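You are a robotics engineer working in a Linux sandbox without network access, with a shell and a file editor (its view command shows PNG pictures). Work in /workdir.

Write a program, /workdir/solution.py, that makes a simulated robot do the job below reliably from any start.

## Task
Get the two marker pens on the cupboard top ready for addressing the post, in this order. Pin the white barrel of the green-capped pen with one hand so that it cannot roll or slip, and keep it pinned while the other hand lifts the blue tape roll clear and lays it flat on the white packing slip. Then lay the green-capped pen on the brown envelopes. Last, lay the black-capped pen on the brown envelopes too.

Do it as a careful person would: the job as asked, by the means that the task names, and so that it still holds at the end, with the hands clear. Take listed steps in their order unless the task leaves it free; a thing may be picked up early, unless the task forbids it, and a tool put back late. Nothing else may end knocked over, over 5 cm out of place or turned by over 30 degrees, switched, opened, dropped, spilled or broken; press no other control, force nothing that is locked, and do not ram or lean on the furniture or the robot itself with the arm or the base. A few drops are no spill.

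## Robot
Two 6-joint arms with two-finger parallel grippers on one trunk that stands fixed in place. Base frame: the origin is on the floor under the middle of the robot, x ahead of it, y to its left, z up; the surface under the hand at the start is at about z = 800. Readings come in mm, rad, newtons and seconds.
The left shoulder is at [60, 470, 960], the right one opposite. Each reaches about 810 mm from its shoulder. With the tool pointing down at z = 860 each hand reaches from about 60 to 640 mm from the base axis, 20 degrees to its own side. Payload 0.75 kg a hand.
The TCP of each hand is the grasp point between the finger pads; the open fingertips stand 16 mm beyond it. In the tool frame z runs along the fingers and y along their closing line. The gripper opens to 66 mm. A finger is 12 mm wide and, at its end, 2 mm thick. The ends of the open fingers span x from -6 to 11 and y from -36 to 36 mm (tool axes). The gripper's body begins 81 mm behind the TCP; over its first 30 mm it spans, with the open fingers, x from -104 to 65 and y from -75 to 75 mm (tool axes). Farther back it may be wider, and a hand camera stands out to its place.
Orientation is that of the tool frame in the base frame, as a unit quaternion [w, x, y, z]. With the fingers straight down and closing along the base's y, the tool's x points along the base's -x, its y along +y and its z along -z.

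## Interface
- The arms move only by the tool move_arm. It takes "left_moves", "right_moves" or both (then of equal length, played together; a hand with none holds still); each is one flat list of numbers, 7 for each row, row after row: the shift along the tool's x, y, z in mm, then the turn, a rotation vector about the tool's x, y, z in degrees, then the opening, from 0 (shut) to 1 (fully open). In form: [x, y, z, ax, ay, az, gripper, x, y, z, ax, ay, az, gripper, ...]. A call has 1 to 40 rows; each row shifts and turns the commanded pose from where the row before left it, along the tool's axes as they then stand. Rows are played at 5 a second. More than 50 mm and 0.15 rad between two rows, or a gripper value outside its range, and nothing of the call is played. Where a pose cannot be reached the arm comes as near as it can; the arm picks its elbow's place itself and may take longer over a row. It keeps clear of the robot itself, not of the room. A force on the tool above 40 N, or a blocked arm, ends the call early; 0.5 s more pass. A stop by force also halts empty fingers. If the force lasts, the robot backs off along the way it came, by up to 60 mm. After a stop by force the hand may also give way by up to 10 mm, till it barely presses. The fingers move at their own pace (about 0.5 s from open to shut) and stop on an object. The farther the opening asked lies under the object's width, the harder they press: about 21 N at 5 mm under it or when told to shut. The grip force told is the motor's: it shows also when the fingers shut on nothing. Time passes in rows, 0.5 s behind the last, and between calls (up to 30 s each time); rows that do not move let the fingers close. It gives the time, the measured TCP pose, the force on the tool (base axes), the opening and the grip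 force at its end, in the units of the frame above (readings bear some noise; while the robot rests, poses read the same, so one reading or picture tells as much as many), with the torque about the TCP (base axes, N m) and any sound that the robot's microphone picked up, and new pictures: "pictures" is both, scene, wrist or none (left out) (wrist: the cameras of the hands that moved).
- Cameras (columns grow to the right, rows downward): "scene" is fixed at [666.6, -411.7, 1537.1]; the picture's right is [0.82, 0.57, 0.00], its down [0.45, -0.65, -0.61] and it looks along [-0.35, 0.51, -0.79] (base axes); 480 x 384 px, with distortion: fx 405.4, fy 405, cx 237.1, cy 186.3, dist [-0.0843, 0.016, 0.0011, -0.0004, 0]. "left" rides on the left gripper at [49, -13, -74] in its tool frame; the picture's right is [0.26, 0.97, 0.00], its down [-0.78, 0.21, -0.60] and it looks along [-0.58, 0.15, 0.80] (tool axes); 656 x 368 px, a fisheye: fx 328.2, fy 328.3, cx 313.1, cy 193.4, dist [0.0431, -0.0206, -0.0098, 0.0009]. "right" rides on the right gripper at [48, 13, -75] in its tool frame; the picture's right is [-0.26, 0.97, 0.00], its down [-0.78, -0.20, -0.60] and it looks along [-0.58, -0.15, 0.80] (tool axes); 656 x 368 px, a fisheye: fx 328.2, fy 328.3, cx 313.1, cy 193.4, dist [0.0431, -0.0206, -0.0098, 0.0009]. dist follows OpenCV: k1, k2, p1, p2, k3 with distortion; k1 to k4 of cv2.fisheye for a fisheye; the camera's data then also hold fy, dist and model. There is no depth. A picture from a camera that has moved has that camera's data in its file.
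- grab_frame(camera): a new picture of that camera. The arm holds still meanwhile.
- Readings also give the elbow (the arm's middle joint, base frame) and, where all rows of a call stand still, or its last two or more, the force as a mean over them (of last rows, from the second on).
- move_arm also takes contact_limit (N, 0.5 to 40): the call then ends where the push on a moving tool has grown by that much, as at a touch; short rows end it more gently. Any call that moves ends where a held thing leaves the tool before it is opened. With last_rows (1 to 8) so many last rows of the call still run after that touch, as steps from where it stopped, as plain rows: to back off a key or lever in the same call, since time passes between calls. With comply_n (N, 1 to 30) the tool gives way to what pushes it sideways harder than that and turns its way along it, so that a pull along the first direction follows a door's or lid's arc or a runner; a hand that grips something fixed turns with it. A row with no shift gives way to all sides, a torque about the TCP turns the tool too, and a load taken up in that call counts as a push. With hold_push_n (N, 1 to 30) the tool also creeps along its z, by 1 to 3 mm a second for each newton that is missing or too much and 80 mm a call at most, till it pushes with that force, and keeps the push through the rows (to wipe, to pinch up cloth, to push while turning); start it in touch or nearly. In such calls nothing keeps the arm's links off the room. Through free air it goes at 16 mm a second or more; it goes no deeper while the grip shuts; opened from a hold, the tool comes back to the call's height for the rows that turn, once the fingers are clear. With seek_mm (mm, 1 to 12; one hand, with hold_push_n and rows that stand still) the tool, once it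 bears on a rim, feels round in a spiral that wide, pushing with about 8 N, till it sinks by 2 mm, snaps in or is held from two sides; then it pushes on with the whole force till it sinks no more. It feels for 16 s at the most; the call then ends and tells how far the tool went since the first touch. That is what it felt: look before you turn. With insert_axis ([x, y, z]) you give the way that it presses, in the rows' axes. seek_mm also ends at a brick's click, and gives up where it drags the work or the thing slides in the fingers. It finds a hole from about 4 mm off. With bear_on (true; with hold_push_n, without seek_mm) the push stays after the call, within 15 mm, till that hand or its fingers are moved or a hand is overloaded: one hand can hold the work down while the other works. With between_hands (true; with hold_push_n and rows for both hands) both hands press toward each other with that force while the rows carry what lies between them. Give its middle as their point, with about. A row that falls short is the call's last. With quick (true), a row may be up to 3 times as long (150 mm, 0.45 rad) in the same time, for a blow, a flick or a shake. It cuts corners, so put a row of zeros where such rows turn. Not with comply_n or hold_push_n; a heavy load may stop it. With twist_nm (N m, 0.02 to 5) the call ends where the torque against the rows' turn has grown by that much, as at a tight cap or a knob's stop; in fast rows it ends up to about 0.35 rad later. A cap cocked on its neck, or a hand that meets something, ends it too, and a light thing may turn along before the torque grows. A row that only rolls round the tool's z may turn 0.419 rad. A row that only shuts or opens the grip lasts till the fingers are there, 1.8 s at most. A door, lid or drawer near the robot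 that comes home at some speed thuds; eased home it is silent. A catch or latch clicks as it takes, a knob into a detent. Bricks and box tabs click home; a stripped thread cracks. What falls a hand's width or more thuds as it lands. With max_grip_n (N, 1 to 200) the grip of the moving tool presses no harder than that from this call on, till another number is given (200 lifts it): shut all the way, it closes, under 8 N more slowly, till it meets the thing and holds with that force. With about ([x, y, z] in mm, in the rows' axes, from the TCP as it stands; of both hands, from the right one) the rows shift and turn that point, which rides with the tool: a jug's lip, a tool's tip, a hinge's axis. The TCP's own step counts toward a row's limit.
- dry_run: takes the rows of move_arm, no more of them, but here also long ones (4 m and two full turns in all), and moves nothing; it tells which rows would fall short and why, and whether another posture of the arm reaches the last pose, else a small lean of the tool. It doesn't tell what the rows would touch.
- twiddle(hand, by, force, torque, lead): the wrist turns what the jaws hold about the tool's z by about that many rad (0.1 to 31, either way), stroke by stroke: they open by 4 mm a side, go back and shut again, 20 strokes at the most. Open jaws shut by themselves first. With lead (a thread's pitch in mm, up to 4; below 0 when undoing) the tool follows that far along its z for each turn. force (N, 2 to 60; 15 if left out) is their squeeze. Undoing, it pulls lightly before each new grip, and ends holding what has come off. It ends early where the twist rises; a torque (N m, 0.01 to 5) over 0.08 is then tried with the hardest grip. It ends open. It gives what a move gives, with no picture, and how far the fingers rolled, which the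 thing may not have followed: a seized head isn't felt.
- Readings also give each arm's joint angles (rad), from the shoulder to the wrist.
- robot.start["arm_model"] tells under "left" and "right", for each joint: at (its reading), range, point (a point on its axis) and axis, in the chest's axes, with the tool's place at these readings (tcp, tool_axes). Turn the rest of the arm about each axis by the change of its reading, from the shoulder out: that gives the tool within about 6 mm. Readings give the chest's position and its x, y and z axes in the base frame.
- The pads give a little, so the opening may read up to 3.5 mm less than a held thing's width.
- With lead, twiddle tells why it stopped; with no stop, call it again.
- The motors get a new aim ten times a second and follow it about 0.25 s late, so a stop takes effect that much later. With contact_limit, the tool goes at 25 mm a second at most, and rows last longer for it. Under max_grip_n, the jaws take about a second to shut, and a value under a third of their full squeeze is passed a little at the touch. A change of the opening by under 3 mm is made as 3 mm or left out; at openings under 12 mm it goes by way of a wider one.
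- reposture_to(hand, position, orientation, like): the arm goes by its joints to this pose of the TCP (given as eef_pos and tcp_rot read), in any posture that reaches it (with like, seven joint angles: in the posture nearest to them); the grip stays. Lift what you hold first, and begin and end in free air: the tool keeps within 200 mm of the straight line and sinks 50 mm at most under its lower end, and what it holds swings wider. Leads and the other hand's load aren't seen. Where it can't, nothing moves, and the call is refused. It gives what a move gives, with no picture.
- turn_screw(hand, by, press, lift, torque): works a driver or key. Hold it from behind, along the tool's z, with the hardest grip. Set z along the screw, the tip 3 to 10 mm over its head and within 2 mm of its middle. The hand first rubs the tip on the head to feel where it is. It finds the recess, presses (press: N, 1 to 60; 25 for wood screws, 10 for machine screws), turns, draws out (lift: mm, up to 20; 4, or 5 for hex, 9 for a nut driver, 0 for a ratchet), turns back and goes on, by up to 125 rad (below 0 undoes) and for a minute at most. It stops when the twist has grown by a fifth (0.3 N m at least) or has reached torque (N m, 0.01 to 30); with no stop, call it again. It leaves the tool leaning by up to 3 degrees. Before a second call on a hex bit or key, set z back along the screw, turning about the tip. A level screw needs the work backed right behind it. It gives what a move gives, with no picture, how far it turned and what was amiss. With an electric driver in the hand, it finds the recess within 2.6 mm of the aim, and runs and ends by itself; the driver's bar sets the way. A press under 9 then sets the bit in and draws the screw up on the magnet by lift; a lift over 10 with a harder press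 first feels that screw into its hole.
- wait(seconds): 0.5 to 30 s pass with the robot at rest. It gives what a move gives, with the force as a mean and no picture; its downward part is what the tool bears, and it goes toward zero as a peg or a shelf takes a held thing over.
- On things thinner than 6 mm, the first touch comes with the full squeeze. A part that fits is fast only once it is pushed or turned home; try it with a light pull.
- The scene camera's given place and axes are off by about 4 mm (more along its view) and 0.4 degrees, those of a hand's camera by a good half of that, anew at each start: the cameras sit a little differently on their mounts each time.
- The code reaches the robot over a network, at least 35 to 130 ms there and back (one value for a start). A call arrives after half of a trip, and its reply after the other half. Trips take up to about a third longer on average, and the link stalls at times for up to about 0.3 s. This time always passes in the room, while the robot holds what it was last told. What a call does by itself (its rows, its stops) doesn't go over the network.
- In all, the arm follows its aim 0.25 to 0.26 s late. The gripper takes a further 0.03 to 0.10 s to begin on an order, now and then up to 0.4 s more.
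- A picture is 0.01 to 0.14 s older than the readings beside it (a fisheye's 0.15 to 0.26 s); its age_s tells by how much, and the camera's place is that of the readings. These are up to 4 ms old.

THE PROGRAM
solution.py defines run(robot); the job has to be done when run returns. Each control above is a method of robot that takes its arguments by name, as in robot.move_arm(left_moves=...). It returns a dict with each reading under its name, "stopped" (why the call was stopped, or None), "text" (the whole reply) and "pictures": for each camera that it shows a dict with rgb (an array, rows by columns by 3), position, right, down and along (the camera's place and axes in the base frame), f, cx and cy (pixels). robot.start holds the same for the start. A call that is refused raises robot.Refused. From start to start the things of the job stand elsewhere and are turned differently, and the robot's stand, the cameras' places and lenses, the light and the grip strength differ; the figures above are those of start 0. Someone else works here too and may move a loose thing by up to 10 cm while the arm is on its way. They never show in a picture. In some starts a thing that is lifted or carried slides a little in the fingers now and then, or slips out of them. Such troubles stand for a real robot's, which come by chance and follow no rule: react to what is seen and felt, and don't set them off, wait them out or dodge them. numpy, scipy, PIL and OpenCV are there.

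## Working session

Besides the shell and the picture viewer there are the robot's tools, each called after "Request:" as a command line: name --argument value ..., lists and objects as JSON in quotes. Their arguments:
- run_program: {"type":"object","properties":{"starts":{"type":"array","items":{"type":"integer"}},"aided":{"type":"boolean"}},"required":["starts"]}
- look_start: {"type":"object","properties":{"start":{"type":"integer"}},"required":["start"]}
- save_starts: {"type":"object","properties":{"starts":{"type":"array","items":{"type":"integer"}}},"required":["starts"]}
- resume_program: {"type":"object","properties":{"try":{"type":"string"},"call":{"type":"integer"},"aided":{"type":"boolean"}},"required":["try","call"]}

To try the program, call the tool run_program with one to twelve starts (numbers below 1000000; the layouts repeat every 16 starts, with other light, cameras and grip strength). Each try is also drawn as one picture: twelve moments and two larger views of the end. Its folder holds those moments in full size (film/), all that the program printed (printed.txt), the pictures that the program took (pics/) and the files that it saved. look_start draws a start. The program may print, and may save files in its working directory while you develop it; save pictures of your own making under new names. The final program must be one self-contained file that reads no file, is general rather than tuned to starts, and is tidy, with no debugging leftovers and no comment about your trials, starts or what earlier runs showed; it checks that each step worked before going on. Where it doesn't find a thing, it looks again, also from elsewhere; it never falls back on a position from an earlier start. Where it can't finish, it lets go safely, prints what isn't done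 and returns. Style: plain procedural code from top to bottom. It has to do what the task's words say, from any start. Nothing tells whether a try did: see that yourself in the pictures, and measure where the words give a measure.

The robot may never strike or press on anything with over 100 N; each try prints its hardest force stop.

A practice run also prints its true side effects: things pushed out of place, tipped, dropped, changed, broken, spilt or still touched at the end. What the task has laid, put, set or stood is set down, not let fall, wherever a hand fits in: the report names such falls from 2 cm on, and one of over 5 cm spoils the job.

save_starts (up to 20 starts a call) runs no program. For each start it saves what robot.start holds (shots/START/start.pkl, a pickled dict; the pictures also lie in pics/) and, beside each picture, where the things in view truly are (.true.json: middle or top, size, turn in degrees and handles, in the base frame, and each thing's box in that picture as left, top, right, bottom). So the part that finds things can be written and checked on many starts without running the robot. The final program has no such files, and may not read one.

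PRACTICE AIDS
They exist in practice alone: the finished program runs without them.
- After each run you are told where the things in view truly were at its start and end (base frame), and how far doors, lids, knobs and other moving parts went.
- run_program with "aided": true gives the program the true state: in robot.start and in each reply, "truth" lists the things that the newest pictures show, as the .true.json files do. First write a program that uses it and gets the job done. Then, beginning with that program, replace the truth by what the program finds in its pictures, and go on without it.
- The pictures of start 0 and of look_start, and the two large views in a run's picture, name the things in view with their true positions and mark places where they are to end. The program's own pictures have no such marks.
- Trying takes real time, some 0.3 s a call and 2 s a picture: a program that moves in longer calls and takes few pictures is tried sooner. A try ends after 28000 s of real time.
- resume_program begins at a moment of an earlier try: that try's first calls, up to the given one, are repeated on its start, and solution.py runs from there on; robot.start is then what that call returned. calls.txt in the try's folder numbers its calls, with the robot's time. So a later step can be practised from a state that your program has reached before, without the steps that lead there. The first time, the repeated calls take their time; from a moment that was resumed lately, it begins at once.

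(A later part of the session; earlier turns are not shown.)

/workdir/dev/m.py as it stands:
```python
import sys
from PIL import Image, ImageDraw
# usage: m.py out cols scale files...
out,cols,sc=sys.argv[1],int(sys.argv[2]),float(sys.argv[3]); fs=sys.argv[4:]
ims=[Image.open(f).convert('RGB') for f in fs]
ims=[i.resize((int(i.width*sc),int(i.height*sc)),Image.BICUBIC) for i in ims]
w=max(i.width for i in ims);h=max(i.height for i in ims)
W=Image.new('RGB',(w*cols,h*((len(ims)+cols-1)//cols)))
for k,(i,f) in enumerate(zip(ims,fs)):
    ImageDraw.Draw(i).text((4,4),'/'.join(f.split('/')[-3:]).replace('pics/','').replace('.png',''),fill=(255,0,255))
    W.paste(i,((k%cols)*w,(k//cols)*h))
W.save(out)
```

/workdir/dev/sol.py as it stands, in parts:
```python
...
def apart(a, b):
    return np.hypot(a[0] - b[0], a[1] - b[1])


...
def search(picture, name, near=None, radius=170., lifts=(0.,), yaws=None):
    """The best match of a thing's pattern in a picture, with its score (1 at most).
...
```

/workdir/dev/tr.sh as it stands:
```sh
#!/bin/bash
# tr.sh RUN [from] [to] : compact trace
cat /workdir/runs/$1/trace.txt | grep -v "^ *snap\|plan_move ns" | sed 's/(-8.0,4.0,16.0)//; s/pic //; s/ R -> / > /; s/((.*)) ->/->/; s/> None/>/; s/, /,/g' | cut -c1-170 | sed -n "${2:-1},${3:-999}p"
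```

```bash
cd /workdir; dev/tr.sh 011_start128 | awk '/^lay_tape/{f=1} f' | grep -v "creep\|grip "; echo; echo =====141; dev/tr.sh 011_start141 | awk '/^lay_tape/{f=1} /^unpin/{f=0} f' | grep -v "grip "
```

```text
lay_tape  {
 plan_move left tape -> (4.3,[left off47 turn90 pitch30 slant[165,0] <[558,218,812] y180>])  (0s)
 take tape [left off47 turn90 pitch30 slant[165,0] <[558,218,812] y180>] {
  travel left [424,95,934] > @[428.3,94.3,938.9] [255,30,1] F[4,-2,6] w66.0 t58 #39
  search tape [408,84,822] 170.0  -> <[396,102,816] y0 s0.96> 
  fit tape <[396,102,816] y0 s0.96> -> <[396,102,821] y0 a0.89 l9> 
   search tape [396,102,821] 22.0 [-2,8,18] (0.0) -> <[394,100,821] y0 s0.71> 
   fit tape <[394,100,821] y0 s0.71> -> <[395,101,822] y0 a0.91 l9> 
  confirm left tape -> True 
 } take -> True 
 calibrate <[408,84,822] y0 s0.83> <[395,101,822] y0 a0.91 l9> -> 
 bring tape [left off47 turn90 pitch30 slant[165,0] <[558,218,812] y180>] slip {
  carry left [504,234,875] > True @[505.7,234.8,891.9] [270,30,0] F[-13,3,0] w15.6 t84 #66
  has_moved slip {
   search slip [551,226,800] 130.0 (0.0) -> <[581,198,800] y272 s0.39> 
  } has_moved -> True 
  carry left [530,190,875] > True @[531.5,188.3,888.4] [300,31,1] F[-13,6,-2] w15.6 t89 #71
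  has_moved slip {
   search slip [575,207,800] 130.0 (0.0) -> <[559,221,800] y184 s0.39> 
  } has_moved -> True 
  carry left [508,213,875] > True @[507.0,213.3,876.8] [300,30,0] F[12,-4,-5] w15.6 t93 #76
  press_down left 2 -> 825.1 @[507.7,211.4,825.1] [300,30,0] F[-1,0,7] w15.5 t109 #85
 } bring -> True 
 tape_miss left {
  travel left [555,249,924] > @[555.1,248.3,924.2] [300,30,1] F[-18,4,-2] w65.5 t119 #95
  search tape [552,229,812] 170.0  -> <[546,235,804] y0 s0.97> 
  fit tape <[546,235,804] y0 s0.97> -> <[547,235,806] y0 a0.90 l2> 
  travel left [230,200,1020] > @[227.5,199.3,1022.6] [180,0,0] F[5,-11,4] w65.5 t126 #99
  has_moved slip {
   search slip [552,229,800] 130.0 (0.0) -> <[562,221,800] y180 s0.21> 
  } has_moved -> False 
  search tape [547,235,806] 170.0 (0.0) -> <[557,223,812] y0 s0.96> 
  calibrate <[550,232,812] y0 s0.96> <[552,229,812] y0> -> 
 } tape_miss -> 3.1 
} lay_tape -> 
unpin  {
} unpin -> 
measure_envelopes  {
 travel right [230,-200,1020] > @[227.7,-201.6,1020.2] [181,0,0] F[8,12,4] w65.5 t142 #113
 has_moved envelopes {
  search envelopes [430,-129,807] 130.0 (0.0) -> <[436,-137,807] y172 s0.86> 
 } has_moved -> False 
 travel right [354,-113,929] > @[356.0,-109.1,933.6] [180,0,-1] F[2,4,6] w65.5 t146 #117
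 search envelopes [430,-129,807] 170.0  -> <[422,-125,799] y176 s0.80> 
 calibrate <[430,-129,807] y172 s0.85> <[422,-125,807] y176 s0.80> -> 
} measure_envelopes -> 
lay_pen green {
 plan_move right green -> (1.6,[right off0 turn0 pitch20 slant[0,0] <[424,-145,823] y172>])  (0s)
 take green [right off0 turn0 pitch20 slant[0,0] <[424,-145,823] y172>] {
  travel right [408,41,921] > @[406.8,43.1,926.9] [93,20,0] F[4,5,6] w65.5 t153 #121
  search green [395,36,809] 170.0  -> <[395,46,813] y92 s0.92> 
  fit green <[395,46,813] y92 s0.92> -> <[395,48,811] y94 a0.86> 
   search green [395,48,809] 22.0 [-10,0,10] (1.6) -> <[397,44,819] y94 s0.77> 
   fit green <[397,44,819] y94 s0.77> -> <[397,46,814] y93 a0.86> 
  confirm right green -> True 
  press_down right 2 -> 819.3 @[397.3,39.6,819.3] [93,20,0] F[-6,-8,7] w45.8 t170 #131
 } take -> True 
 bring green [right off0 turn0 pitch20 slant[0,0] <[424,-145,823] y172>] envelopes {
  carry right [430,-146,868] > True @[430.0,-147.0,873.2] [172,20,0] F[22,16,-1] w15.5 t196 #154
  has_moved envelopes {
   search envelopes [426,-127,807] 130.0 (0.0) -> <[438,-137,807] y172 s0.48> 
  } has_moved -> False 
  press_down right 2 -> 836.8 @[429.6,-145.4,836.8] [171,20,0] F[-5,-4,6] w15.5 t211 #162
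 } bring -> True 
 check_envelopes right green {
  travel right [399,-107,948] > @[399.2,-108.4,947.0] [171,20,0] F[-2,-2,-8] w65.5 t220 #171
  search envelopes [426,-127,807] 170.0  -> <[424,-121,799] y176 s0.76> 
  search green [422,-139,823] 120.0  -> <[424,-141,825] y172 s0.96> 
  fit green <[424,-141,825] y172 s0.96> -> <[421,-140,823] y172 a0.90> 
 } check_envelopes -> 
 rests_on_envelopes green -> True 
} lay_pen -> 
lay_pen black {
 plan_move right black -> (13.4,[right off0 turn180 pitch-39 slant[-30,6] <[426,-94,823] y356>])  (2s)
 plan_move left black -> (10.2,[left off30 turn0 pitch-46 slant[20,-6] <[395,36,809] y100>])  (2s)
 plan_move right black -> (10.6,[right off0 turn180 pitch-39 slant[-30,6] <[395,1,809] y20>])  (3s)
 take black [right off0 turn180 pitch-39 slant[-30,6] <[426,-94,823] y356>] {
  travel right [561,-127,885] > @[560.8,-128.0,886.0] [250,-39,6] F[-9,-5,3] w65.5 t236 #176
  search black [612,-41,809] 170.0  -> <[606,-61,825] y96 s0.89> 
  fit black <[606,-61,825] y96 s0.89> -> <[619,-47,813] y101 a0.68> 
   search black [619,-47,809] 22.0 [-10,0,10] (1.8) -> <[621,-47,819] y101 s0.71> 
   fit black <[621,-47,819] y101 s0.71> -> <[622,-47,814] y102 a0.75> 
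  confirm right black -> True 
  press_down right 2 -> 824.6 @[621.0,-53.5,824.6] [252,-40,6] F[-5,-4,8] w58.8 t256 #187
 } take -> True 
 bring black [right off0 turn180 pitch-39 slant[-30,6] <[426,-94,823] y356>] envelopes {
  carry right [419,-90,875] > True @[416.8,-91.1,882.2] [175,-39,12] F[9,17,-4] w15.2 t283 #211
  has_moved envelopes {
   search envelopes [424,-123,807] 130.0 (0.0) -> <[436,-135,807] y172 s0.73> 
  } has_moved -> False 
  press_down right 2 -> 837.8 @[420.3,-88.4,837.8] [176,-40,11] F[-1,-1,7] w15.2 t299 #221
 } bring -> True 
 check_envelopes right black {
  travel right [349,-103,929] > @[348.3,-100.5,930.3] [176,0,0] F[3,4,-7] w66.0 t310 #230
  search envelopes [424,-123,807] 170.0  -> <[422,-125,799] y176 s0.58> 
  search green [418,-145,823] 120.0  -> <[420,-143,825] y172 s0.93> 
  fit green <[420,-143,825] y172 s0.93> -> <[425,-147,813] y172 a0.90> 
  search black [424,-96,823] 120.0  -> <[420,-80,813] y356 s0.86> 
  fit black <[420,-80,813] y356 s0.86> -> <[423,-80,810] y357 a0.58> 
 } check_envelopes -> 
 rests_on_envelopes black -> False 
 plan_move right black -> (1.4,[right off0 turn0 pitch10 slant[0,0] <[423,-105,823] y356>])  (0s)
 take black [right off0 turn0 pitch10 slant[0,0] <[423,-105,823] y356>] {
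  travel right [445,-103,933] > @[446.2,-103.3,938.4] [357,10,1] F[4,3,6] w66.0 t323 #234
  search black [422,-89,823] 170.0  -> <[414,-83,825] y356 s0.77> 
  fit black <[414,-83,825] y356 s0.77> -> <[418,-82,822] y357 a0.73> 
   search black [418,-82,823] 22.0 [4,14,24] (6.2) -> <[406,-82,813] y357 s0.60> 
   fit black <[406,-82,813] y357 s0.60> -> <[420,-83,824] y357 a0.77> 
  confirm right black -> True 
  press_down right 2 -> 829.9 @[418.4,-80.5,829.9] [357,10,0] F[0,0,7] w32.0 t341 #244
 } take -> True 
 bring black [right off0 turn0 pitch10 slant[0,0] <[423,-105,823] y356>] None {
  carry right [419,-105,864] > True @[419.8,-105.7,867.8] [356,10,0] F[14,15,-3] w15.3 t361 #265
  press_down right 2 -> 831.9 @[421.3,-101.8,831.9] [356,11,0] F[0,0,7] w15.3 t375 #272
 } bring -> True 
 check_envelopes right black {
  travel right [473,-154,941] > @[472.7,-153.8,940.8] [356,10,0] F[-2,-1,-9] w66.0 t385 #281
  search envelopes [421,-135,807] 170.0  -> <[421,-133,811] y176 s0.66> 
  search green [424,-154,823] 120.0  -> <[418,-150,825] y172 s0.92> 
  fit green <[418,-150,825] y172 s0.92> -> <[419,-151,827] y171 a0.78> 
  search black [423,-103,823] 120.0  -> <[413,-101,825] y356 s0.64> 
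  fit black <[413,-101,825] y356 s0.64> -> <[418,-101,825] y356 a0.59> 
 } check_envelopes -> 
 rests_on_envelopes black -> True 
} lay_pen -> 
rests_on_envelopes green -> True 
withdraw  {
 travel right [230,-200,1020] > @[227.7,-200.8,1024.5] [180,0,0] F[3,6,4] w66.0 t398 #285
} withdraw -> 

=====141
lay_tape  {
 plan_move left tape -> (1.9,[left off47 turn-90 pitch0 slant[90,0] <[406,372,812] y135>])  (0s)
 take tape [left off47 turn-90 pitch0 slant[90,0] <[406,372,812] y135>] {
  travel left [446,111,926] > @[448.0,113.2,926.1] [-1,0,0] F[-16,16,-4] w66.0 t64 #42
  search tape [404,98,822] 170.0  -> <[396,90,828] y0 s0.84> 
  fit tape <[396,90,828] y0 s0.84> -> <[394,90,828] y0 a0.88 l15> 
  creep left [392,138,856] > True @[392.8,138.5,854.9] [1,-5,-13] F[-10,7,3] w66.0 t71 #50
   search tape [394,90,828] 22.0 [5,15,25] (0.0) -> <[404,100,838] y0 s0.61> 
   fit tape <[404,100,838] y0 s0.61> -> <[402,98,832] y0 a0.89 l14> 
  confirm left tape -> True 
  creep left [400,146,848] > True @[402.6,145.3,847.8] [1,-4,-14] F[-6,4,3] w45.9 t73 #53
  creep left [400,146,830] > True @[399.1,146.8,828.5] [1,-4,-14] F[0,2,6] w45.9 t76 #56
 } take -> True 
 calibrate <[404,98,822] y0 s0.72> <[402,98,832] y0 a0.89 l14> -> 
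 bring tape [left off47 turn-90 pitch0 slant[90,0] <[406,372,812] y135>] slip {
  creep left [399,146,873] > True @[398.8,147.2,872.3] [0,-4,-14] F[-2,0,-11] w17.3 t84 #64
   STOP #66 stopped in row 7 (left hand): the held thing left the tool; the commanded pose is now the measured one
  carry left [370,404,873] > False @[388.1,266.2,881.4] [25,-2,-7] F[-4,2,-2] w0.0 t88 #66
  find tape [388,266,800] {
   travel left [230,200,1020] > @[229.2,199.0,1023.8] [180,0,0] F[4,-9,1] w66.0 t96 #69
   search tape [388,266,800] 220.0 (0.0) -> <[400,188,812] y0 s0.97> 
  } find -> 
 } bring -> False 
 plan_move left tape -> (0.0,[left off47 turn90 pitch0 slant[30,0] <[405,372,812] y30>])  (0s)
 take tape [left off47 turn90 pitch0 slant[30,0] <[405,372,812] y30>] {
  travel left [367,219,916] > @[371.3,216.3,920.3] [120,-1,0] F[3,-1,7] w66.0 t100 #73
  search tape [399,188,812] 170.0  -> <[397,186,816] y0 s0.96> 
  fit tape <[397,186,816] y0 s0.96> -> <[397,185,814] y0 a0.89 l4> 
  creep left [440,206,851] > True @[442.2,205.7,849.1] [120,-3,3] F[-11,8,0] w66.0 t105 #78
   search tape [397,185,814] 22.0 [-9,1,11] (0.0) -> <[379,173,824] y0 s0.05> 
   fit tape <[379,173,824] y0 s0.05> -> <[367,178,830] y0 a0.43 l10> 
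  confirm left tape -> False 
 } take -> False 
 plan_move left tape -> (0.0,[left off47 turn-90 pitch0 slant[0,0] <[405,372,812] y0>])  (0s)
 take tape [left off47 turn-90 pitch0 slant[0,0] <[405,372,812] y0>] {
  travel left [412,150,920] > @[413.5,146.5,924.9] [270,4,-1] F[1,-2,6] w66.0 t115 #84
  search tape [397,185,814] 170.0  -> <[435,227,804] y0 s0.82> 
  fit tape <[435,227,804] y0 s0.82> -> <[437,225,807] y0 a0.89 l3> 
 } take -> False 
 plan_move left tape -> (0.0,[left off47 turn90 pitch0 slant[0,0] <[405,372,812] y0>])  (0s)
 take tape [left off47 turn90 pitch0 slant[0,0] <[405,372,812] y0>] {
  travel left [425,272,909] > @[425.4,271.4,909.2] [90,-3,1] F[0,1,6] w66.0 t125 #89
  search tape [437,225,807] 170.0  -> <[449,223,816] y0 s0.94> 
  fit tape <[449,223,816] y0 s0.94> -> <[449,221,816] y0 a0.90 l5> 
  creep left [496,220,855] > True @[497.0,219.9,852.6] [90,-4,1] F[-9,5,2] w66.0 t130 #94
   search tape [449,221,816] 22.0 [-7,3,13] (0.0) -> <[449,221,816] y0 s0.58> 
   fit tape <[449,221,816] y0 s0.58> -> <[450,224,817] y0 a0.88 l4> 
  confirm left tape -> True 
  creep left [497,222,843] > True @[497.0,221.8,842.6] [90,-3,1] F[-6,3,4] w45.9 t133 #98
  creep left [497,222,825] > True @[496.8,221.8,824.6] [90,-3,2] F[5,-4,4] w45.9 t136 #101
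 } take -> True 
 bring tape [left off47 turn90 pitch0 slant[0,0] <[405,372,812] y0>] slip {
  creep left [496,222,869] > True @[496.5,222.5,866.2] [90,-3,2] F[-1,1,-10] w15.3 t144 #109
  carry left [452,370,869] > True @[452.6,371.4,877.9] [90,0,0] F[11,-2,-8] w15.3 t149 #113
  has_moved slip {
   search slip [405,372,800] 130.0 (0.0) -> <[405,372,800] y36 s0.46> 
  } has_moved -> False 
  creep left [452,370,836] > True @[452.3,370.4,835.2] [90,0,0] F[2,0,5] w15.3 t156 #121
  press_down left 2 -> 823.7 @[452.0,370.6,823.7] [90,-1,0] F[2,-1,8] w15.3 t166 #123
  creep left [452,371,854] > True @[452.0,370.2,849.9] [90,-1,0] F[-1,0,-10] w32.3 t172 #129
 } bring -> True 
 tape_miss left {
  travel left [392,416,916] > @[396.6,412.4,920.8] [90,-1,-1] F[14,-3,-1] w66.0 t175 #131
  search tape [405,372,812] 170.0  -> <[407,364,816] y0 s0.95> 
  fit tape <[407,364,816] y0 s0.95> -> <[407,366,818] y0 a0.90 l5> 
  travel left [230,200,1020] > @[228.4,198.4,1022.2] [180,0,0] F[-4,3,1] w66.0 t180 #135
  has_moved slip {
   search slip [405,372,800] 130.0 (0.0) -> <[405,372,800] y36 s0.25> 
  } has_moved -> False 
  search tape [407,366,818] 170.0 (0.0) -> <[407,370,812] y0 s0.99> 
  calibrate <[406,370,812] y0 s0.99> <[405,372,812] y0> -> 
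 } tape_miss -> 2.4 
} lay_tape -> 
```

```bash
cd /workdir; echo =====139; dev/tr.sh 011_start139 | awk '/^lay_pen green/{f=1} /^ bring/{if(f)exit} f' | grep -v "grip "; echo =====130;  dev/tr.sh 011_start130 | awk '/take black .right/{f=1} /^ bring/{if(f)exit} f' | grep -v "grip "; echo =====140;  dev/tr.sh 011_start140 | awk '/take black .right/{f=1} f' | grep -v "grip \|creep"
```

```text
=====139
lay_pen green {
 plan_move right green -> (0.7,[right off0 turn0 pitch20 slant[0,0] <[517,-142,823] y72>])  (0s)
 take green [right off0 turn0 pitch20 slant[0,0] <[517,-142,823] y72>] {
  travel right [409,-9,921] > @[408.6,-7.9,920.7] [90,20,0] F[18,19,1] w65.4 t202 #136
  search green [396,-14,809] 170.0  -> <[394,-8,825] y88 s0.90> 
  fit green <[394,-8,825] y88 s0.90> -> <[391,-9,813] y89 a0.82> 
  creep right [391,-15,849] > True @[390.8,-14.6,849.4] [89,20,0] F[2,4,5] w65.4 t211 #143
   search green [391,-9,809] 22.0 [-10,0,10] (1.6) -> <[399,11,819] y89 s0.03> 
   fit green <[399,11,819] y89 s0.03> -> <[402,21,812] y87 a-0.78> 
  confirm right green -> False 
 } take -> False 
 plan_move right green -> (0.7,[right off0 turn0 pitch20 slant[0,0] <[517,-142,823] y72>])  (0s)
 take green [right off0 turn0 pitch20 slant[0,0] <[517,-142,823] y72>] {
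  travel right [404,-4,921] > @[405.0,-2.7,928.5] [89,21,0] F[-1,1,5] w65.4 t215 #148
  search green [391,-9,809] 170.0  -> <[347,67,813] y92 s0.58> 
  find green [391,-9,809] {
   travel right [230,-200,1020] > @[228.9,-200.0,1020.2] [180,0,0] F[9,11,3] w65.4 t224 #152
   search green [391,-9,809] 220.0 (0.0) -> <[351,73,809] y92 s0.91> 
  } find -> 
 } take -> False 
 plan_move right green -> (1.1,[right off0 turn0 pitch20 slant[0,0] <[517,-142,823] y72>])  (0s)
 take green [right off0 turn0 pitch20 slant[0,0] <[517,-142,823] y72>] {
  travel right [362,74,921] > @[360.2,73.3,915.8] [92,19,0] F[-5,-8,-2] w65.4 t231 #156
  search green [349,69,809] 170.0  -> <[347,65,813] y92 s0.89> 
  fit green <[347,65,813] y92 s0.89> -> <[348,68,812] y91 a0.82> 
  creep right [348,62,849] > True @[348.8,63.3,849.5] [91,20,0] F[2,5,6] w65.4 t242 #165
   search green [348,68,809] 22.0 [-10,0,10] (1.6) -> <[350,60,809] y91 s0.77> 
   fit green <[350,60,809] y91 s0.77> -> <[351,70,815] y90 a0.86> 
  confirm right green -> True 
  creep right [351,64,837] > True @[350.0,61.8,836.2] [90,20,0] F[-3,-3,3] w45.6 t244 #167
  press_down right 2 -> 818.1 @[352.2,63.6,818.1] [90,20,0] F[-3,-5,8] w45.9 t253 #169
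  creep right [351,64,839] > True @[350.4,63.8,835.2] [90,20,0] F[5,8,-6] w45.6 t258 #174
  creep right [351,64,823] > True @[349.5,63.1,822.4] [90,20,0] F[-2,-2,4] w45.6 t263 #179
 } take -> True 
=====130
 take black [right off0 turn180 pitch10 slant[0,0] <[440,-199,823] y0>] {
  travel right [409,29,919] > @[403.2,21.6,918.2] [100,10,0] F[-9,-11,0] w65.8 t328 #224
  search black [400,3,809] 170.0  -> <[392,-1,813] y272 s0.87> 
  fit black <[392,-1,813] y272 s0.87> -> <[390,-1,803] y270 a0.78> 
  creep right [390,-6,849] > True @[389.1,-5.3,848.2] [91,10,0] F[-5,-5,4] w65.8 t338 #232
   search black [390,-1,809] 22.0 [-10,0,10] (4.7) -> <[376,-9,819] y270 s-0.09> 
   fit black <[376,-9,819] y270 s-0.09> -> <[374,-11,803] y265 a-0.89> 
  confirm right black -> False 
 } take -> False 
 plan_move right black -> (2.8,[right off0 turn180 pitch10 slant[0,0] <[440,-199,823] y0>])  (1s)
 take black [right off0 turn180 pitch10 slant[0,0] <[440,-199,823] y0>] {
  travel right [403,22,919] > @[403.8,23.3,921.6] [90,10,0] F[-19,-24,-6] w65.8 t344 #237
  search black [390,-1,809] 170.0  -> <[386,65,801] y272 s0.63> 
  fit black <[386,65,801] y272 s0.63> -> <[387,67,801] y270 a0.87> 
 } take -> False 
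 plan_move right black -> (5.0,[right off0 turn0 pitch-20 slant[0,0] <[440,-199,823] y180>])  (2s)
 take black [right off0 turn0 pitch-20 slant[0,0] <[440,-199,823] y180>] {
  travel right [375,-8,892] > @[375.1,-9.0,891.9] [271,-20,0] F[8,11,-5] w65.8 t358 #242
  search black [387,67,809] 170.0  -> <[389,53,825] y268 s0.66> 
  fit black <[389,53,825] y268 s0.66> -> <[391,65,810] y269 a0.58> 
  creep right [391,64,850] > True @[391.3,64.7,849.7] [269,-20,0] F[2,5,5] w65.8 t367 #249
   search black [391,65,809] 22.0 [-10,0,10] (4.7) -> <[391,75,809] y269 s0.55> 
   fit black <[391,75,809] y269 s0.55> -> <[388,67,807] y269 a0.73> 
  confirm right black -> True 
  creep right [388,66,838] > True @[387.6,65.4,838.9] [269,-20,0] F[2,2,4] w45.8 t369 #252
  press_down right 2 -> 819.5 @[387.1,65.7,819.5] [269,-20,0] F[0,-2,8] w45.8 t378 #254
  creep right [388,66,840] > True @[389.6,65.7,842.6] [269,-21,0] F[18,26,-4] w45.8 t384 #260
  creep right [388,66,824] > True @[388.2,64.7,820.8] [269,-20,0] F[-5,-7,4] w45.8 t390 #266
 } take -> True 
=====140
 take black [right off-15 turn0 pitch10 slant[0,0] <[587,-113,823] y104>] {
  travel right [377,-47,919] > @[378.6,-44.5,923.2] [160,9,0] F[0,-1,6] w65.5 t336 #235
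  search black [395,-67,809] 170.0  -> <[397,-63,813] y164 s0.93> 
  fit black <[397,-63,813] y164 s0.93> -> <[398,-64,804] y163 a0.83> 
   search black [398,-64,809] 22.0 [-10,0,10] (2.9) -> <[400,-70,809] y163 s0.53> 
   fit black <[400,-70,809] y163 s0.53> -> <[395,-67,810] y164 a0.70> 
  confirm right black -> True 
  press_down right 2 -> 813.8 @[414.8,-71.8,813.8] [164,10,0] F[-4,-6,7] w46.3 t353 #244
 } take -> True 
 bring black [right off-15 turn0 pitch10 slant[0,0] <[587,-113,823] y104>] envelopes {
   STOP #260 stopped in row 1 (right hand): the held thing left the tool; the commanded pose is now the measured one
  find black [412,-74,800] {
   travel right [230,-200,1020] > @[228.2,-200.6,1024.4] [180,-1,-1] F[3,7,2] w66.0 t375 #265
   search black [412,-74,800] 220.0 (0.0) -> <[406,-50,809] y160 s0.86> 
  } find -> 
 } bring -> False 
 plan_move right black -> (12.3,[right off-15 turn0 pitch10 slant[0,0] <[587,-113,823] y104>])  (5s)
 plan_move left black -> (1.6,[left off0 turn180 pitch29 slant[0,0] <[395,-67,809] y160>])  (0s)
 plan_move right black -> (0.2,[right off0 turn180 pitch10 slant[0,0] <[395,-102,809] y160>])  (0s)
 take black [right off-15 turn0 pitch10 slant[0,0] <[587,-113,823] y104>] {
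  travel right [387,-46,919] > @[389.8,-44.9,925.2] [160,10,0] F[2,4,6] w66.0 t390 #269
  search black [405,-66,809] 170.0  -> <[401,-66,813] y164 s0.93> 
  fit black <[401,-66,813] y164 s0.93> -> <[402,-68,804] y163 a0.79> 
   search black [402,-68,809] 22.0 [-10,0,10] (2.9) -> <[400,-68,819] y163 s0.53> 
   fit black <[400,-68,819] y163 s0.53> -> <[398,-68,811] y164 a0.67> 
  confirm right black -> True 
  press_down right 2 -> 813.8 @[416.9,-72.8,813.8] [164,10,0] F[2,1,7] w46.1 t407 #279
 } take -> True 
 bring black [right off-15 turn0 pitch10 slant[0,0] <[587,-113,823] y104>] envelopes {
  carry right [590,-133,864] > True @[591.7,-133.7,886.5] [104,10,-12] F[-26,-15,-4] w15.6 t432 #301
  has_moved envelopes {
   search envelopes [555,-106,807] 130.0 (0.0) -> <[559,-78,807] y100 s0.75> 
  } has_moved -> False 
  press_down right 2 -> 831.8 @[591.6,-130.9,831.8] [104,10,-12] F[-6,-4,7] w15.6 t446 #310
 } bring -> True 
 check_envelopes right black {
  travel right [557,-51,941] > @[508.4,-93.3,940.6] [104,10,-1] F[10,8,-4] w65.5 t457 #320
  search envelopes [555,-106,807] 170.0  -> <[555,-108,799] y104 s0.45> 
  search green [539,-106,823] 120.0  -> <[539,-104,825] y100 s0.85> 
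  fit green <[539,-104,825] y100 s0.85> -> <[537,-95,833] y98 a0.91> 
  search black [587,-115,823] 120.0  -> <[617,-63,801] y236 s0.27> 
  find black [587,-115,823] {
   travel right [230,-200,1020] > @[225.7,-201.1,1023.6] [180,0,0] F[4,8,4] w65.5 t466 #324
   search black [587,-115,823] 220.0 (0.0) -> <[597,-129,809] y100 s0.69> 
  } find -> 
 } check_envelopes -> 
 rests_on_envelopes black -> True 
} lay_pen -> 
rests_on_envelopes green -> True 
withdraw  {
} withdraw -> 
```

```bash
cd /workdir; grep -n "confirm left tape" -B2 -A4 runs/009_start12/trace.txt | cut -c1-170 | head -30; cat dev/cam.py | head -50; ls runs/011_start128/pics | grep png | tr '\n' ' '; cat runs/011_start128/pics/000_scene.json | head -c 700
```

```text
53-   search pic tape [406, 99, 818] 22.0 [-4, 6, 16] (0.0) -> <[404, 99, 818] y0 s0.66> 
54-   fit pic tape <[404, 99, 818] y0 s0.66> -> <[404, 98, 820] y0 a0.92 l11> 
55:  confirm left tape -> True 
56-  creep left [401, 146, 839] R -> True @[401.3, 145.8, 840.0] [0, -2, -11] F[2, -2, 5] w46.1 t74 #53
57-  creep left [401, 146, 821] R -> True @[400.3, 146.6, 821.4] [0, -2, -11] F[-6, 4, 6] w45.8 t77 #56
58-  grip left 0 -> None @[402.2, 146.4, 820.5] [1, -2, -11] F[-2, 2, 5] w17.4 t79 #57
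59- } take -> True 
--
78-   search pic tape [421, 127, 820] 22.0 [-3, 7, 17] (0.0) -> <[421, 125, 820] y0 s0.50> 
79-   fit pic tape <[421, 125, 820] y0 s0.50> -> <[419, 129, 821] y0 a0.89 l10> 
80:  confirm left tape -> True 
81-  creep left [454, 161, 841] R -> True @[457.0, 159.6, 841.9] [135, -6, 9] F[-1, 1, 5] w45.8 t110 #82
82-  creep left [454, 161, 823] R -> True @[453.8, 161.3, 821.7] [135, -6, 9] F[0, 1, 4] w45.8 t113 #85
83-  grip left 0 -> None @[453.5, 160.9, 821.7] [134, -6, 9] F[-5, 3, 5] w15.7 t115 #86
84- } take -> True 
import numpy as np, cv2, pickle, json
from scipy.spatial.transform import Rotation as Rot
def rot(q): return Rot.from_quat([q[1], q[2], q[3], q[0]]).as_matrix()
def axes(p): return np.array([p['right'],p['down'],p['along']]).T
def proj_cam(p,X):
    d=p['dist']
    if p['model']=='fisheye':
        r=np.hypot(X[...,0],X[...,1])+1e-9; t=np.arctan2(r,X[...,2]); t2=t*t
        s=t*(1+t2*(d[0]+t2*(d[1]+t2*(d[2]+t2*d[3]))))/r
        x,y=X[...,0]*s,X[...,1]*s
    else:
        a,b=X[...,0]/X[...,2],X[...,1]/X[...,2]; r2=a*a+b*b
        s=1+r2*(d[0]+r2*(d[1]+r2*d[4]))
        x=a*s+2*d[2]*a*b+d[3]*(r2+2*a*a); y=b*s+d[2]*(r2+2*b*b)+2*d[3]*a*b
    return np.stack([p['f']*x+p['cx'],p['fy']*y+p['cy']],-1)
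def proj(p,P): return proj_cam(p,(np.asarray(P,float)-p['position'])@axes(p))
def unproj_cam(p,uv):
    uv=np.asarray(uv,float); x=(uv[...,0]-p['cx'])/p['f']; y=(uv[...,1]-p['cy'])/p['fy']; d=p['dist']
    td=np.hypot(x,y)+1e-12; t=td.copy()
    for i in range(20):
        t2=t*t; t=td/(1+t2*(d[0]+t2*(d[1]+t2*(d[2]+t2*d[3]))))
    return np.stack([np.sin(t)*x/td,np.sin(t)*y/td,np.cos(t)],-1)
def Rz(a): return Rot.from_euler('z',a,degrees=True).as_matrix()
def shapes(t):
    c=np.array(t['centre']); out=[]
    a=np.linspace(0,2*np.pi,60)
    if t['name']=='masking tape':
        R=Rot.from_euler('x',-t['tilt'],degrees=True).as_matrix()
        for r,z in((56,12.5),(38,12.5),(56,-12.5)): out.append(c+np.c_[r*np.cos(a),r*np.sin(a),z+0*a]@R.T)
    elif t['name']=='marker pen':
        R=Rz(t['yaw'])
        for x in(-67.5,67.5): out.append(c+np.c_[x+0*a,9*np.cos(a),9*np.sin(a)]@R.T)
        out.append(c+np.linspace([-67.5,0,0],[67.5,0,0],20)@R.T)
    elif t['name'] in('packing slip','bundle of envelopes'):
        s=np.array(t['size'])/2; k=np.array([[1,1,1],[1,-1,1],[-1,-1,1],[-1,1,1],[1,1,1]])*s
        out.append(c+np.concatenate([np.linspace(k[i],k[i+1],20) for i in range(4)])@Rz(t['yaw']).T)
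    return out
def overlay(p,truth,sc=1):
    im=cv2.resize(p['rgb'],None,fx=sc,fy=sc,interpolation=cv2.INTER_CUBIC)
    for t in truth:
        for s in shapes(t):
            uv=(proj(p,s)+.5)*sc-.5
            cv2.polylines(im,[np.round(uv*16).astype(np.int32)],False,(255,0,255),1,cv2.LINE_AA,4)
    return im
def save(name,ims,cols):
    h=max(i.shape[0] for i in ims); w=max(i.shape[1] for i in ims)
    W=np.zeros((h*((len(ims)+cols-1)//cols),w*cols,3),np.uint8)
    for k,i in enumerate(ims):
        if i.ndim==2: i=np.dstack([i]*3)
        W[k//cols*h:k//cols*h+i.shape[0],k%cols*w:k%cols*w+i.shape[1]]=i
000_left.png 000_right.png 000_scene.png 003_scene.png 004_scene.png 005_scene.png 006_scene.png 007_scene.png 012_right.png 023_right.png 048_left.png 057_left.png 080_scene.png 085_scene.png 113_left.png 118_scene.png 119_scene.png 134_scene.png 138_right.png 143_right.png 148_right.png 180_scene.png 198_right.png 204_right.png 209_right.png 242_scene.png 262_right.png 267_right.png 272_right.png 317_right.png {"position": [625.1, -450.9, 1521.8], "right": [0.8726, 0.4884, 0.0], "down": [0.3794, -0.6778, -0.6298], "along": [-0.3076, 0.5496, -0.7768], "f": 413.4, "cx": 237.1, "cy": 186.3, "fy": 413.0, "dist": [-0.0843, 0.016, 0.0011, -0.0004, 0], "model": "radial", "age_s": 0.091}
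```

```bash
cd /workdir; for r in runs/008* runs/009* runs/010* runs/011*; do echo "== $(basename $r)"; awk '/^ *take tape/{f=1} /press_down left|has_moved|find tape|} take -> False/{f=0} f' $r/trace.txt | grep -E "fit .*tape|grip left 0|STOP|carry|creep" | awk '/fit/{a=$0} /grip/{print a; print; g=1; next} g&&/creep|STOP|carry/{print}' | sed 's/, /,/g; s/.*fit pic tape.*->/   fit/; s/ R -> / /' | cut -c1-120 | tr '\n' ' ' | sed 's/  */ /g; s/F\[[^]]*\]//g; s/ t[0-9]* #[0-9]*//g; s/-> None//g'; echo; done
```

```text
== 008_start3
 fit <[402,110,823] y0 a0.93 l7> grip left 0  @[358.2,97.6,835.0] [105,-6,4]  w15.5 creep left [358,98,881] True @[358.1,98.1,877.8] [105,-6,4]  w15.5 carry left [395,263,881] True @[397.1,264.5,888.0] [45,0,0]  w15.3 creep left [395,263,836] True @[396.9,262.7,836.4] [45,0,0]  w15.3 
== 008_start5
 fit <[402,43,822] y0 a0.93 l12> grip left 0  @[397.8,91.5,820.5] [0,0,-12]  w17.5 creep left [398,92,866] True @[398.8,90.8,866.7] [0,0,-12]  w17.5 carry left [523,193,866] True @[525.9,194.0,884.1] [15,0,0]  w17.5 creep left [523,193,836] True @[523.8,191.0,836.4] [15,0,0]  w17.5 
== 009_start0
 fit <[401,104,812] y0 a0.92 l10> grip left 0  @[388.3,149.0,817.3] [15,-5,-9]  w15.3 creep left [388,149,863] True @[388.9,149.4,862.5] [15,-5,-8]  w15.3 carry left [509,250,863] True @[509.8,249.7,882.2] [75,0,0]  w15.3 
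== 009_start1
 fit <[454,155,822] y0 a0.92 l9> grip left 0  @[438.6,200.2,823.0] [15,-4,-8]  w15.2 creep left [439,200,869] True @[438.6,200.3,867.8] [15,-4,-8]  w15.2 carry left [511,382,869] True @[511.6,382.3,885.0] [90,0,0]  w15.2 
== 009_start10
 fit <[455,-37,816] y0 a0.92 l8> grip left 0  @[462.3,9.9,819.5] [-15,19,-8]  w15.6 creep left [462,10,866] True @[461.8,10.1,864.5] [-15,19,-8]  w15.6 carry left [539,269,866] True @[537.7,271.1,873.0] [15,20,0]  w15.6 
== 009_start11
 fit <[400,43,820] y0 a0.92 l11> grip left 0  @[395.8,91.2,817.9] [0,0,-11]  w17.5 creep left [396,91,864] True @[395.1,90.6,860.8] [0,0,-11]  w17.5 carry left [494,286,864] True @[494.7,286.4,883.7] [30,0,0]  w17.5 creep left [501,290,847] True @[502.6,290.1,847.1] [30,3,0]  w66.1 creep left [495,286,837] True @[500.8,283.8,836.8] [30,2,-1]  w46.1 creep left [495,286,819] True @[495.6,286.4,819.8] [30,3,-1]  w46.1 fit <[521,247,811] y0 a0.93 l3> grip left 0  @[494.6,286.2,818.9] [30,3,-1]  w17.5 creep left [495,286,865] True @[494.5,285.3,862.6] [30,2,-1]  w17.5 carry left [494,287,865] True @[494.5,287.5,880.7] [30,0,0]  w17.5 
== 009_start12
 fit <[404,98,820] y0 a0.92 l11> grip left 0  @[402.2,146.4,820.5] [1,-2,-11]  w17.4 creep left [402,146,866] True @[403.5,146.7,864.1] [0,-1,-11]  w17.4 carry left [390,306,866] False @[400.9,175.3,870.6] [1,-1,-11]  w24.2 creep left [456,159,853] True @[457.8,157.8,851.1] [135,-7,8]  w65.8 creep left [454,161,841] True @[457.0,159.6,841.9] [135,-6,9]  w45.8 creep left [454,161,823] True @[453.8,161.3,821.7] [135,-6,9]  w45.8 fit <[419,129,821] y0 a0.89 l10> grip left 0  @[453.5,160.9,821.7] [134,-6,9]  w15.7 creep left [454,161,868] True @[453.7,160.8,867.6] [134,-6,9]  w15.7 carry left [451,298,868] True @[449.9,298.4,874.7] [135,0,0]  w15.7 
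== 009_start9
 fit <[454,-49,823] y0 a0.88 l15> grip left 0  @[484.7,0.8,821.6] [150,-21,14]  w17.6 creep left [485,1,868] True @[484.9,-1.0,869.5] [150,-21,14]  w17.6 carry left [486,194,868] True @[485.3,195.0,876.1] [150,-20,0]  w17.6 creep left [498,150,849] True @[496.4,150.7,844.4] [270,2,-3]  w65.6 creep left [503,150,839] True @[500.5,149.5,839.5] [269,2,-3]  w45.6 creep left [503,150,821] True @[503.1,151.9,819.9] [270,2,-3]  w45.6 fit <[456,147,814] y0 a0.93 l4> grip left 0  @[502.6,152.5,818.6] [270,2,-3]  w17.4 creep left [503,152,865] True @[502.5,151.7,864.1] [270,2,-3]  w17.4 carry left [506,152,865] True @[505.0,152.5,869.5] [270,0,0]  w17.4 
== 010_start102
 fit <[404,47,818] y0 a0.92 l8> grip left 0  @[360.9,68.5,822.1] [255,38,2]  w17.1 creep left [361,68,868] True @[361.4,69.0,864.8] [255,38,2]  w17.1 carry left [516,269,868] True @[517.3,271.8,888.3] [285,30,0]  w17.1 
== 010_start104
 fit <[409,105,822] y0 a0.92 l10> grip left 0  @[366.0,126.6,827.5] [255,40,1]  w18.0 creep left [366,127,874] True @[366.7,126.3,872.4] [255,40,1]  w18.0 carry left [487,240,874] True @[487.8,241.1,890.1] [255,30,0]  w18.0 
== 010_start106
 fit <[454,-41,817] y0 a0.92 l8> grip left 0  @[460.3,8.7,817.4] [-15,18,-8]  w16.0 creep left [460,9,863] True @[460.4,8.6,861.0] [-15,18,-8]  w16.0 carry left [537,264,863] True @[535.5,267.4,869.8] [15,20,0]  w16.0 
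== 010_start113
 fit <[449,150,818] y0 a0.92 l9> grip left 0  @[435.0,195.3,820.0] [15,-4,-8]  w15.4 creep left [435,195,866] True @[434.5,195.6,864.7] [15,-5,-8]  w15.4 carry left [511,392,866] True @[511.0,392.6,882.3] [75,0,0]  w15.4 
== 011_start128
 fit <[395,101,822] y0 a0.91 l9> grip left 0  @[352.2,121.5,828.9] [255,39,-1]  w16.0 creep left [352,122,875] True @[353.1,121.3,872.9] [255,39,-1]  w15.6 carry left [504,234,875] True @[505.7,234.8,891.9] [270,30,0]  w15.6 
== 011_start130
 fit <[404,102,825] y0 a0.90 l13> grip left 0  @[401.4,149.8,823.7] [1,-4,-12]  w17.5 creep left [401,150,870] True @[401.0,149.7,868.0] [0,-4,-12]  w17.5 carry left [449,277,870] True @[449.8,278.7,875.5] [30,0,0]  w17.5 
== 011_start131
 fit <[402,108,817] y0 a0.90 l8> grip left 0  @[415.8,154.5,818.8] [165,2,8]  w15.3 creep left [416,154,865] True @[416.6,153.6,861.6] [165,2,8]  w15.1 carry left [449,270,865] True @[449.3,271.2,870.5] [165,0,0]  w15.1 
== 011_start132
 fit <[404,99,821] y0 a0.92 l12> grip left 0  @[402.4,146.4,820.0] [0,-1,-12]  w17.4 creep left [402,146,866] True @[402.2,146.1,863.7] [0,-1,-12]  w17.1 carry left [440,304,866] True @[440.2,305.1,872.0] [30,0,0]  w17.1 
== 011_start133
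 fit <[403,46,819] y0 a0.92 l11> grip left 0  @[370.3,83.0,820.8] [46,-27,-8]  w15.7 creep left [370,83,867] True @[370.9,83.6,863.9] [46,-27,-7]  w15.7 carry left [488,184,867] True @[487.5,184.0,886.8] [60,-20,0]  w15.7 
== 011_start135
 fit <[410,103,828] y0 a0.93 l11> grip left 0  @[366.3,125.2,832.3] [255,41,2]  w17.5 creep left [366,125,878] True @[366.7,125.2,877.4] [255,41,2]  w17.5 carry left [528,267,878] True @[528.5,267.0,896.6] [300,30,0]  w17.5 
== 011_start137
 fit <[454,-46,828] y0 a0.92 l15> grip left 0  @[468.3,-0.3,827.3] [165,-19,15]  w15.3 creep left [468,0,873] True @[468.3,0.6,869.5] [166,-18,15]  w15.3 carry left [473,201,873] True @[474.1,202.2,884.0] [165,-20,0]  w15.3 
== 011_start139
 fit <[397,43,819] y0 a0.91 l11> grip left 0  @[394.0,92.1,818.3] [0,-1,-10]  w17.4 creep left [394,92,864] True @[395.1,91.6,864.6] [0,0,-10]  w17.4 carry left [492,291,864] True @[492.3,291.1,882.2] [30,0,0]  w17.4 
== 011_start140
 fit <[408,102,825] y0 a0.92 l11> grip left 0  @[405.1,148.9,825.1] [0,-1,-11]  w15.4 creep left [405,149,871] True @[405.6,149.6,868.2] [0,-1,-11]  w15.4 carry left [394,303,871] True @[393.9,303.9,877.9] [30,0,0]  w15.4 
== 011_start141
 fit <[402,98,832] y0 a0.89 l14> grip left 0  @[399.1,145.8,827.2] [0,-4,-14]  w17.3 creep left [399,146,873] True @[398.8,147.2,872.3] [0,-4,-14]  w17.3 STOP #66 stopped in row 7 (left hand): the held thing left the tool; the commanded pose is now the measured one carry left [370,404,873] False @[388.1,266.2,881.4] [25,-2,-7]  w0.0 creep left [440,206,851] True @[442.2,205.7,849.1] [120,-3,3]  w66.0 creep left [496,220,855] True @[497.0,219.9,852.6] [90,-4,1]  w66.0 creep left [497,222,843] True @[497.0,221.8,842.6] [90,-3,1]  w45.9 creep left [497,222,825] True @[496.8,221.8,824.6] [90,-3,2]  w45.9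 fit <[450,224,817] y0 a0.88 l4> grip left 0  @[496.5,222.5,823.2] [90,-3,2]  w15.3 creep left [496,222,869] True @[496.5,222.5,866.2] [90,-3,2]  w15.3 carry left [452,370,869] True @[452.6,371.4,877.9] [90,0,0]  w15.3 
== 011_start142
 fit <[397,106,816] y0 a0.93 l9> grip left 0  @[396.4,154.1,819.2] [0,-2,-8]  w17.6 creep left [396,154,865] True @[396.1,154.4,862.0] [0,-3,-8]  w17.6 carry left [515,323,865] True @[515.6,324.2,883.5] [45,0,0]  w17.6 
== 011_start143
 fit <[447,156,811] y0 a0.92 l7> grip left 0  @[432.8,206.0,815.4] [14,-4,-5]  w15.6 creep left [433,206,861] True @[431.7,206.6,859.0] [14,-5,-5]  w15.3 carry left [523,401,861] True @[523.6,402.4,876.3] [90,0,0]  w15.3 
```

```bash
cd /workdir/dev; cat > t4.py <<'EOF'
import glob,json,re,sys,numpy as np,sol as S
from PIL import Image
from multiprocessing import Pool
def load(f):
    p=json.load(open(f[:-4]+'.json')); p={k:(np.array(v) if isinstance(v,list) else v) for k,v in p.items()}; p['rgb']=np.array(Image.open(f).convert('RGB')); return p
def one(r):
    L=open(r+'/trace.txt').read().split('\n'); pics=sorted(glob.glob(r+'/pics/*_scene.png'))[1:]
    snaps=[i for i,l in enumerate(L) if 'snap scene' in l]
    if len(snaps)!=len(pics): return f'{r} mismatch {len(snaps)} {len(pics)}'
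    first={}; out=[]
    for i,f in zip(snaps,pics):
        m=re.search(r'search pic (\w+) .*-> <\[(.*?)\] y(\d+) s(\S+)>',L[i+1])
        if not m: continue
        n=m[1]; c=np.array(eval(m[2]),float)
        if n not in first: first[n]=(c,float(m[3]))
        if 'has_moved' in L[i-1]:
            st=S.search(load(f),n,first[n][0],10.)
            out.append(f'{n[0]}:{m[4]}/{st.score:.2f} d{S.apart(c,first[n][0]):.0f}')
    return r[-8:]+' '+'  '.join(out)
if __name__=='__main__':
    for l in Pool(2).imap(one,sorted(glob.glob('../runs/01[01]*'))): print(l,flush=True)
EOF
python t4.py; P=../runs/011_start128/pics; python m.py v.png 3 1 $P/005_scene.png $P/080_scene.png $P/085_scene.png
```

```text
start102 s:0.43/0.43 d0  s:0.23/0.23 d2  t:0.96/-0.13 d280  e:0.55/0.55 d1  e:0.43/0.44 d2
start104 s:0.40/0.40 d2  s:0.18/0.18 d1  t:0.96/-0.13 d177  e:0.66/0.66 d0  e:0.69/0.69 d2
start106 s:0.38/0.34 d18  s:0.28/0.28 d1  t:0.99/-0.20 d285  e:0.67/0.67 d5  e:0.60/0.60 d0
start113 s:0.47/0.46 d1  s:0.32/0.31 d1  t:0.98/-0.20 d255  e:0.55/0.55 d4  e:0.57/0.58 d9
start128 s:0.39/0.31 d30  s:0.39/0.40 d3  s:0.21/0.22 d5  t:0.96/-0.10 d204  e:0.86/0.85 d1  e:0.48/0.48 d2  e:0.73/0.73 d1
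start130 s:0.47/0.46 d2  s:0.27/0.28 d1  t:0.96/-0.11 d162  e:0.87/0.87 d0  e:0.63/0.63 d1  e:0.45/0.45 d3
start131 s:0.49/0.50 d1  s:0.22/0.22 d2  t:0.99/-0.22 d124  e:0.77/0.77 d2  e:0.70/0.70 d4
start132 s:0.37/0.37 d1  s:0.30/0.30 d1  t:0.97/-0.11 d185  e:0.87/0.87 d2  e:0.53/0.53 d1  e:0.63/0.63 d1
start133 s:0.49/0.50 d1  s:0.20/0.22 d2  t:0.97/-0.10 d172  e:0.88/0.89 d1  e:0.68/0.68 d1  e:0.63/0.63 d2
start135 s:0.37/0.37 d1  s:0.27/0.27 d1  t:0.99/-0.20 d243  e:0.79/0.79 d1  e:0.59/0.59 d0  e:0.68/0.68 d1
start137 s:0.43/0.41 d1  s:0.21/0.20 d41  t:0.97/-0.20 d200  e:0.71/0.71 d1  e:0.70/0.70 d1  e:0.52/0.52 d5
start139 s:0.29/0.29 d0  s:0.21/0.21 d0  t:0.96/-0.09 d239  e:0.85/0.84 d1  e:0.50/0.50 d2  e:0.46/0.46 d4
start140 s:0.31/0.31 d2  s:0.21/0.13 d41  t:0.98/-0.21 d168  e:0.86/0.87 d1  e:0.75/0.74 d2  e:0.75/0.74 d3
start141 s:0.46/0.46 d1  s:0.25/0.25 d1  t:0.99/-0.20 d272  e:0.80/0.80 d1  e:0.61/0.61 d3  e:0.68/0.68 d1
start142 s:0.33/0.29 d16  s:0.12/0.11 d128  t:0.82/-0.20 d242  e:0.56/0.57 d1  e:0.47/0.47 d1  e:0.45/0.45 d1
start143 s:0.45/0.44 d0  s:0.28/0.28 d4  t:0.99/-0.20 d285  e:0.79/0.79 d1  e:0.78/0.78 d1  e:0.59/0.60 d2
```

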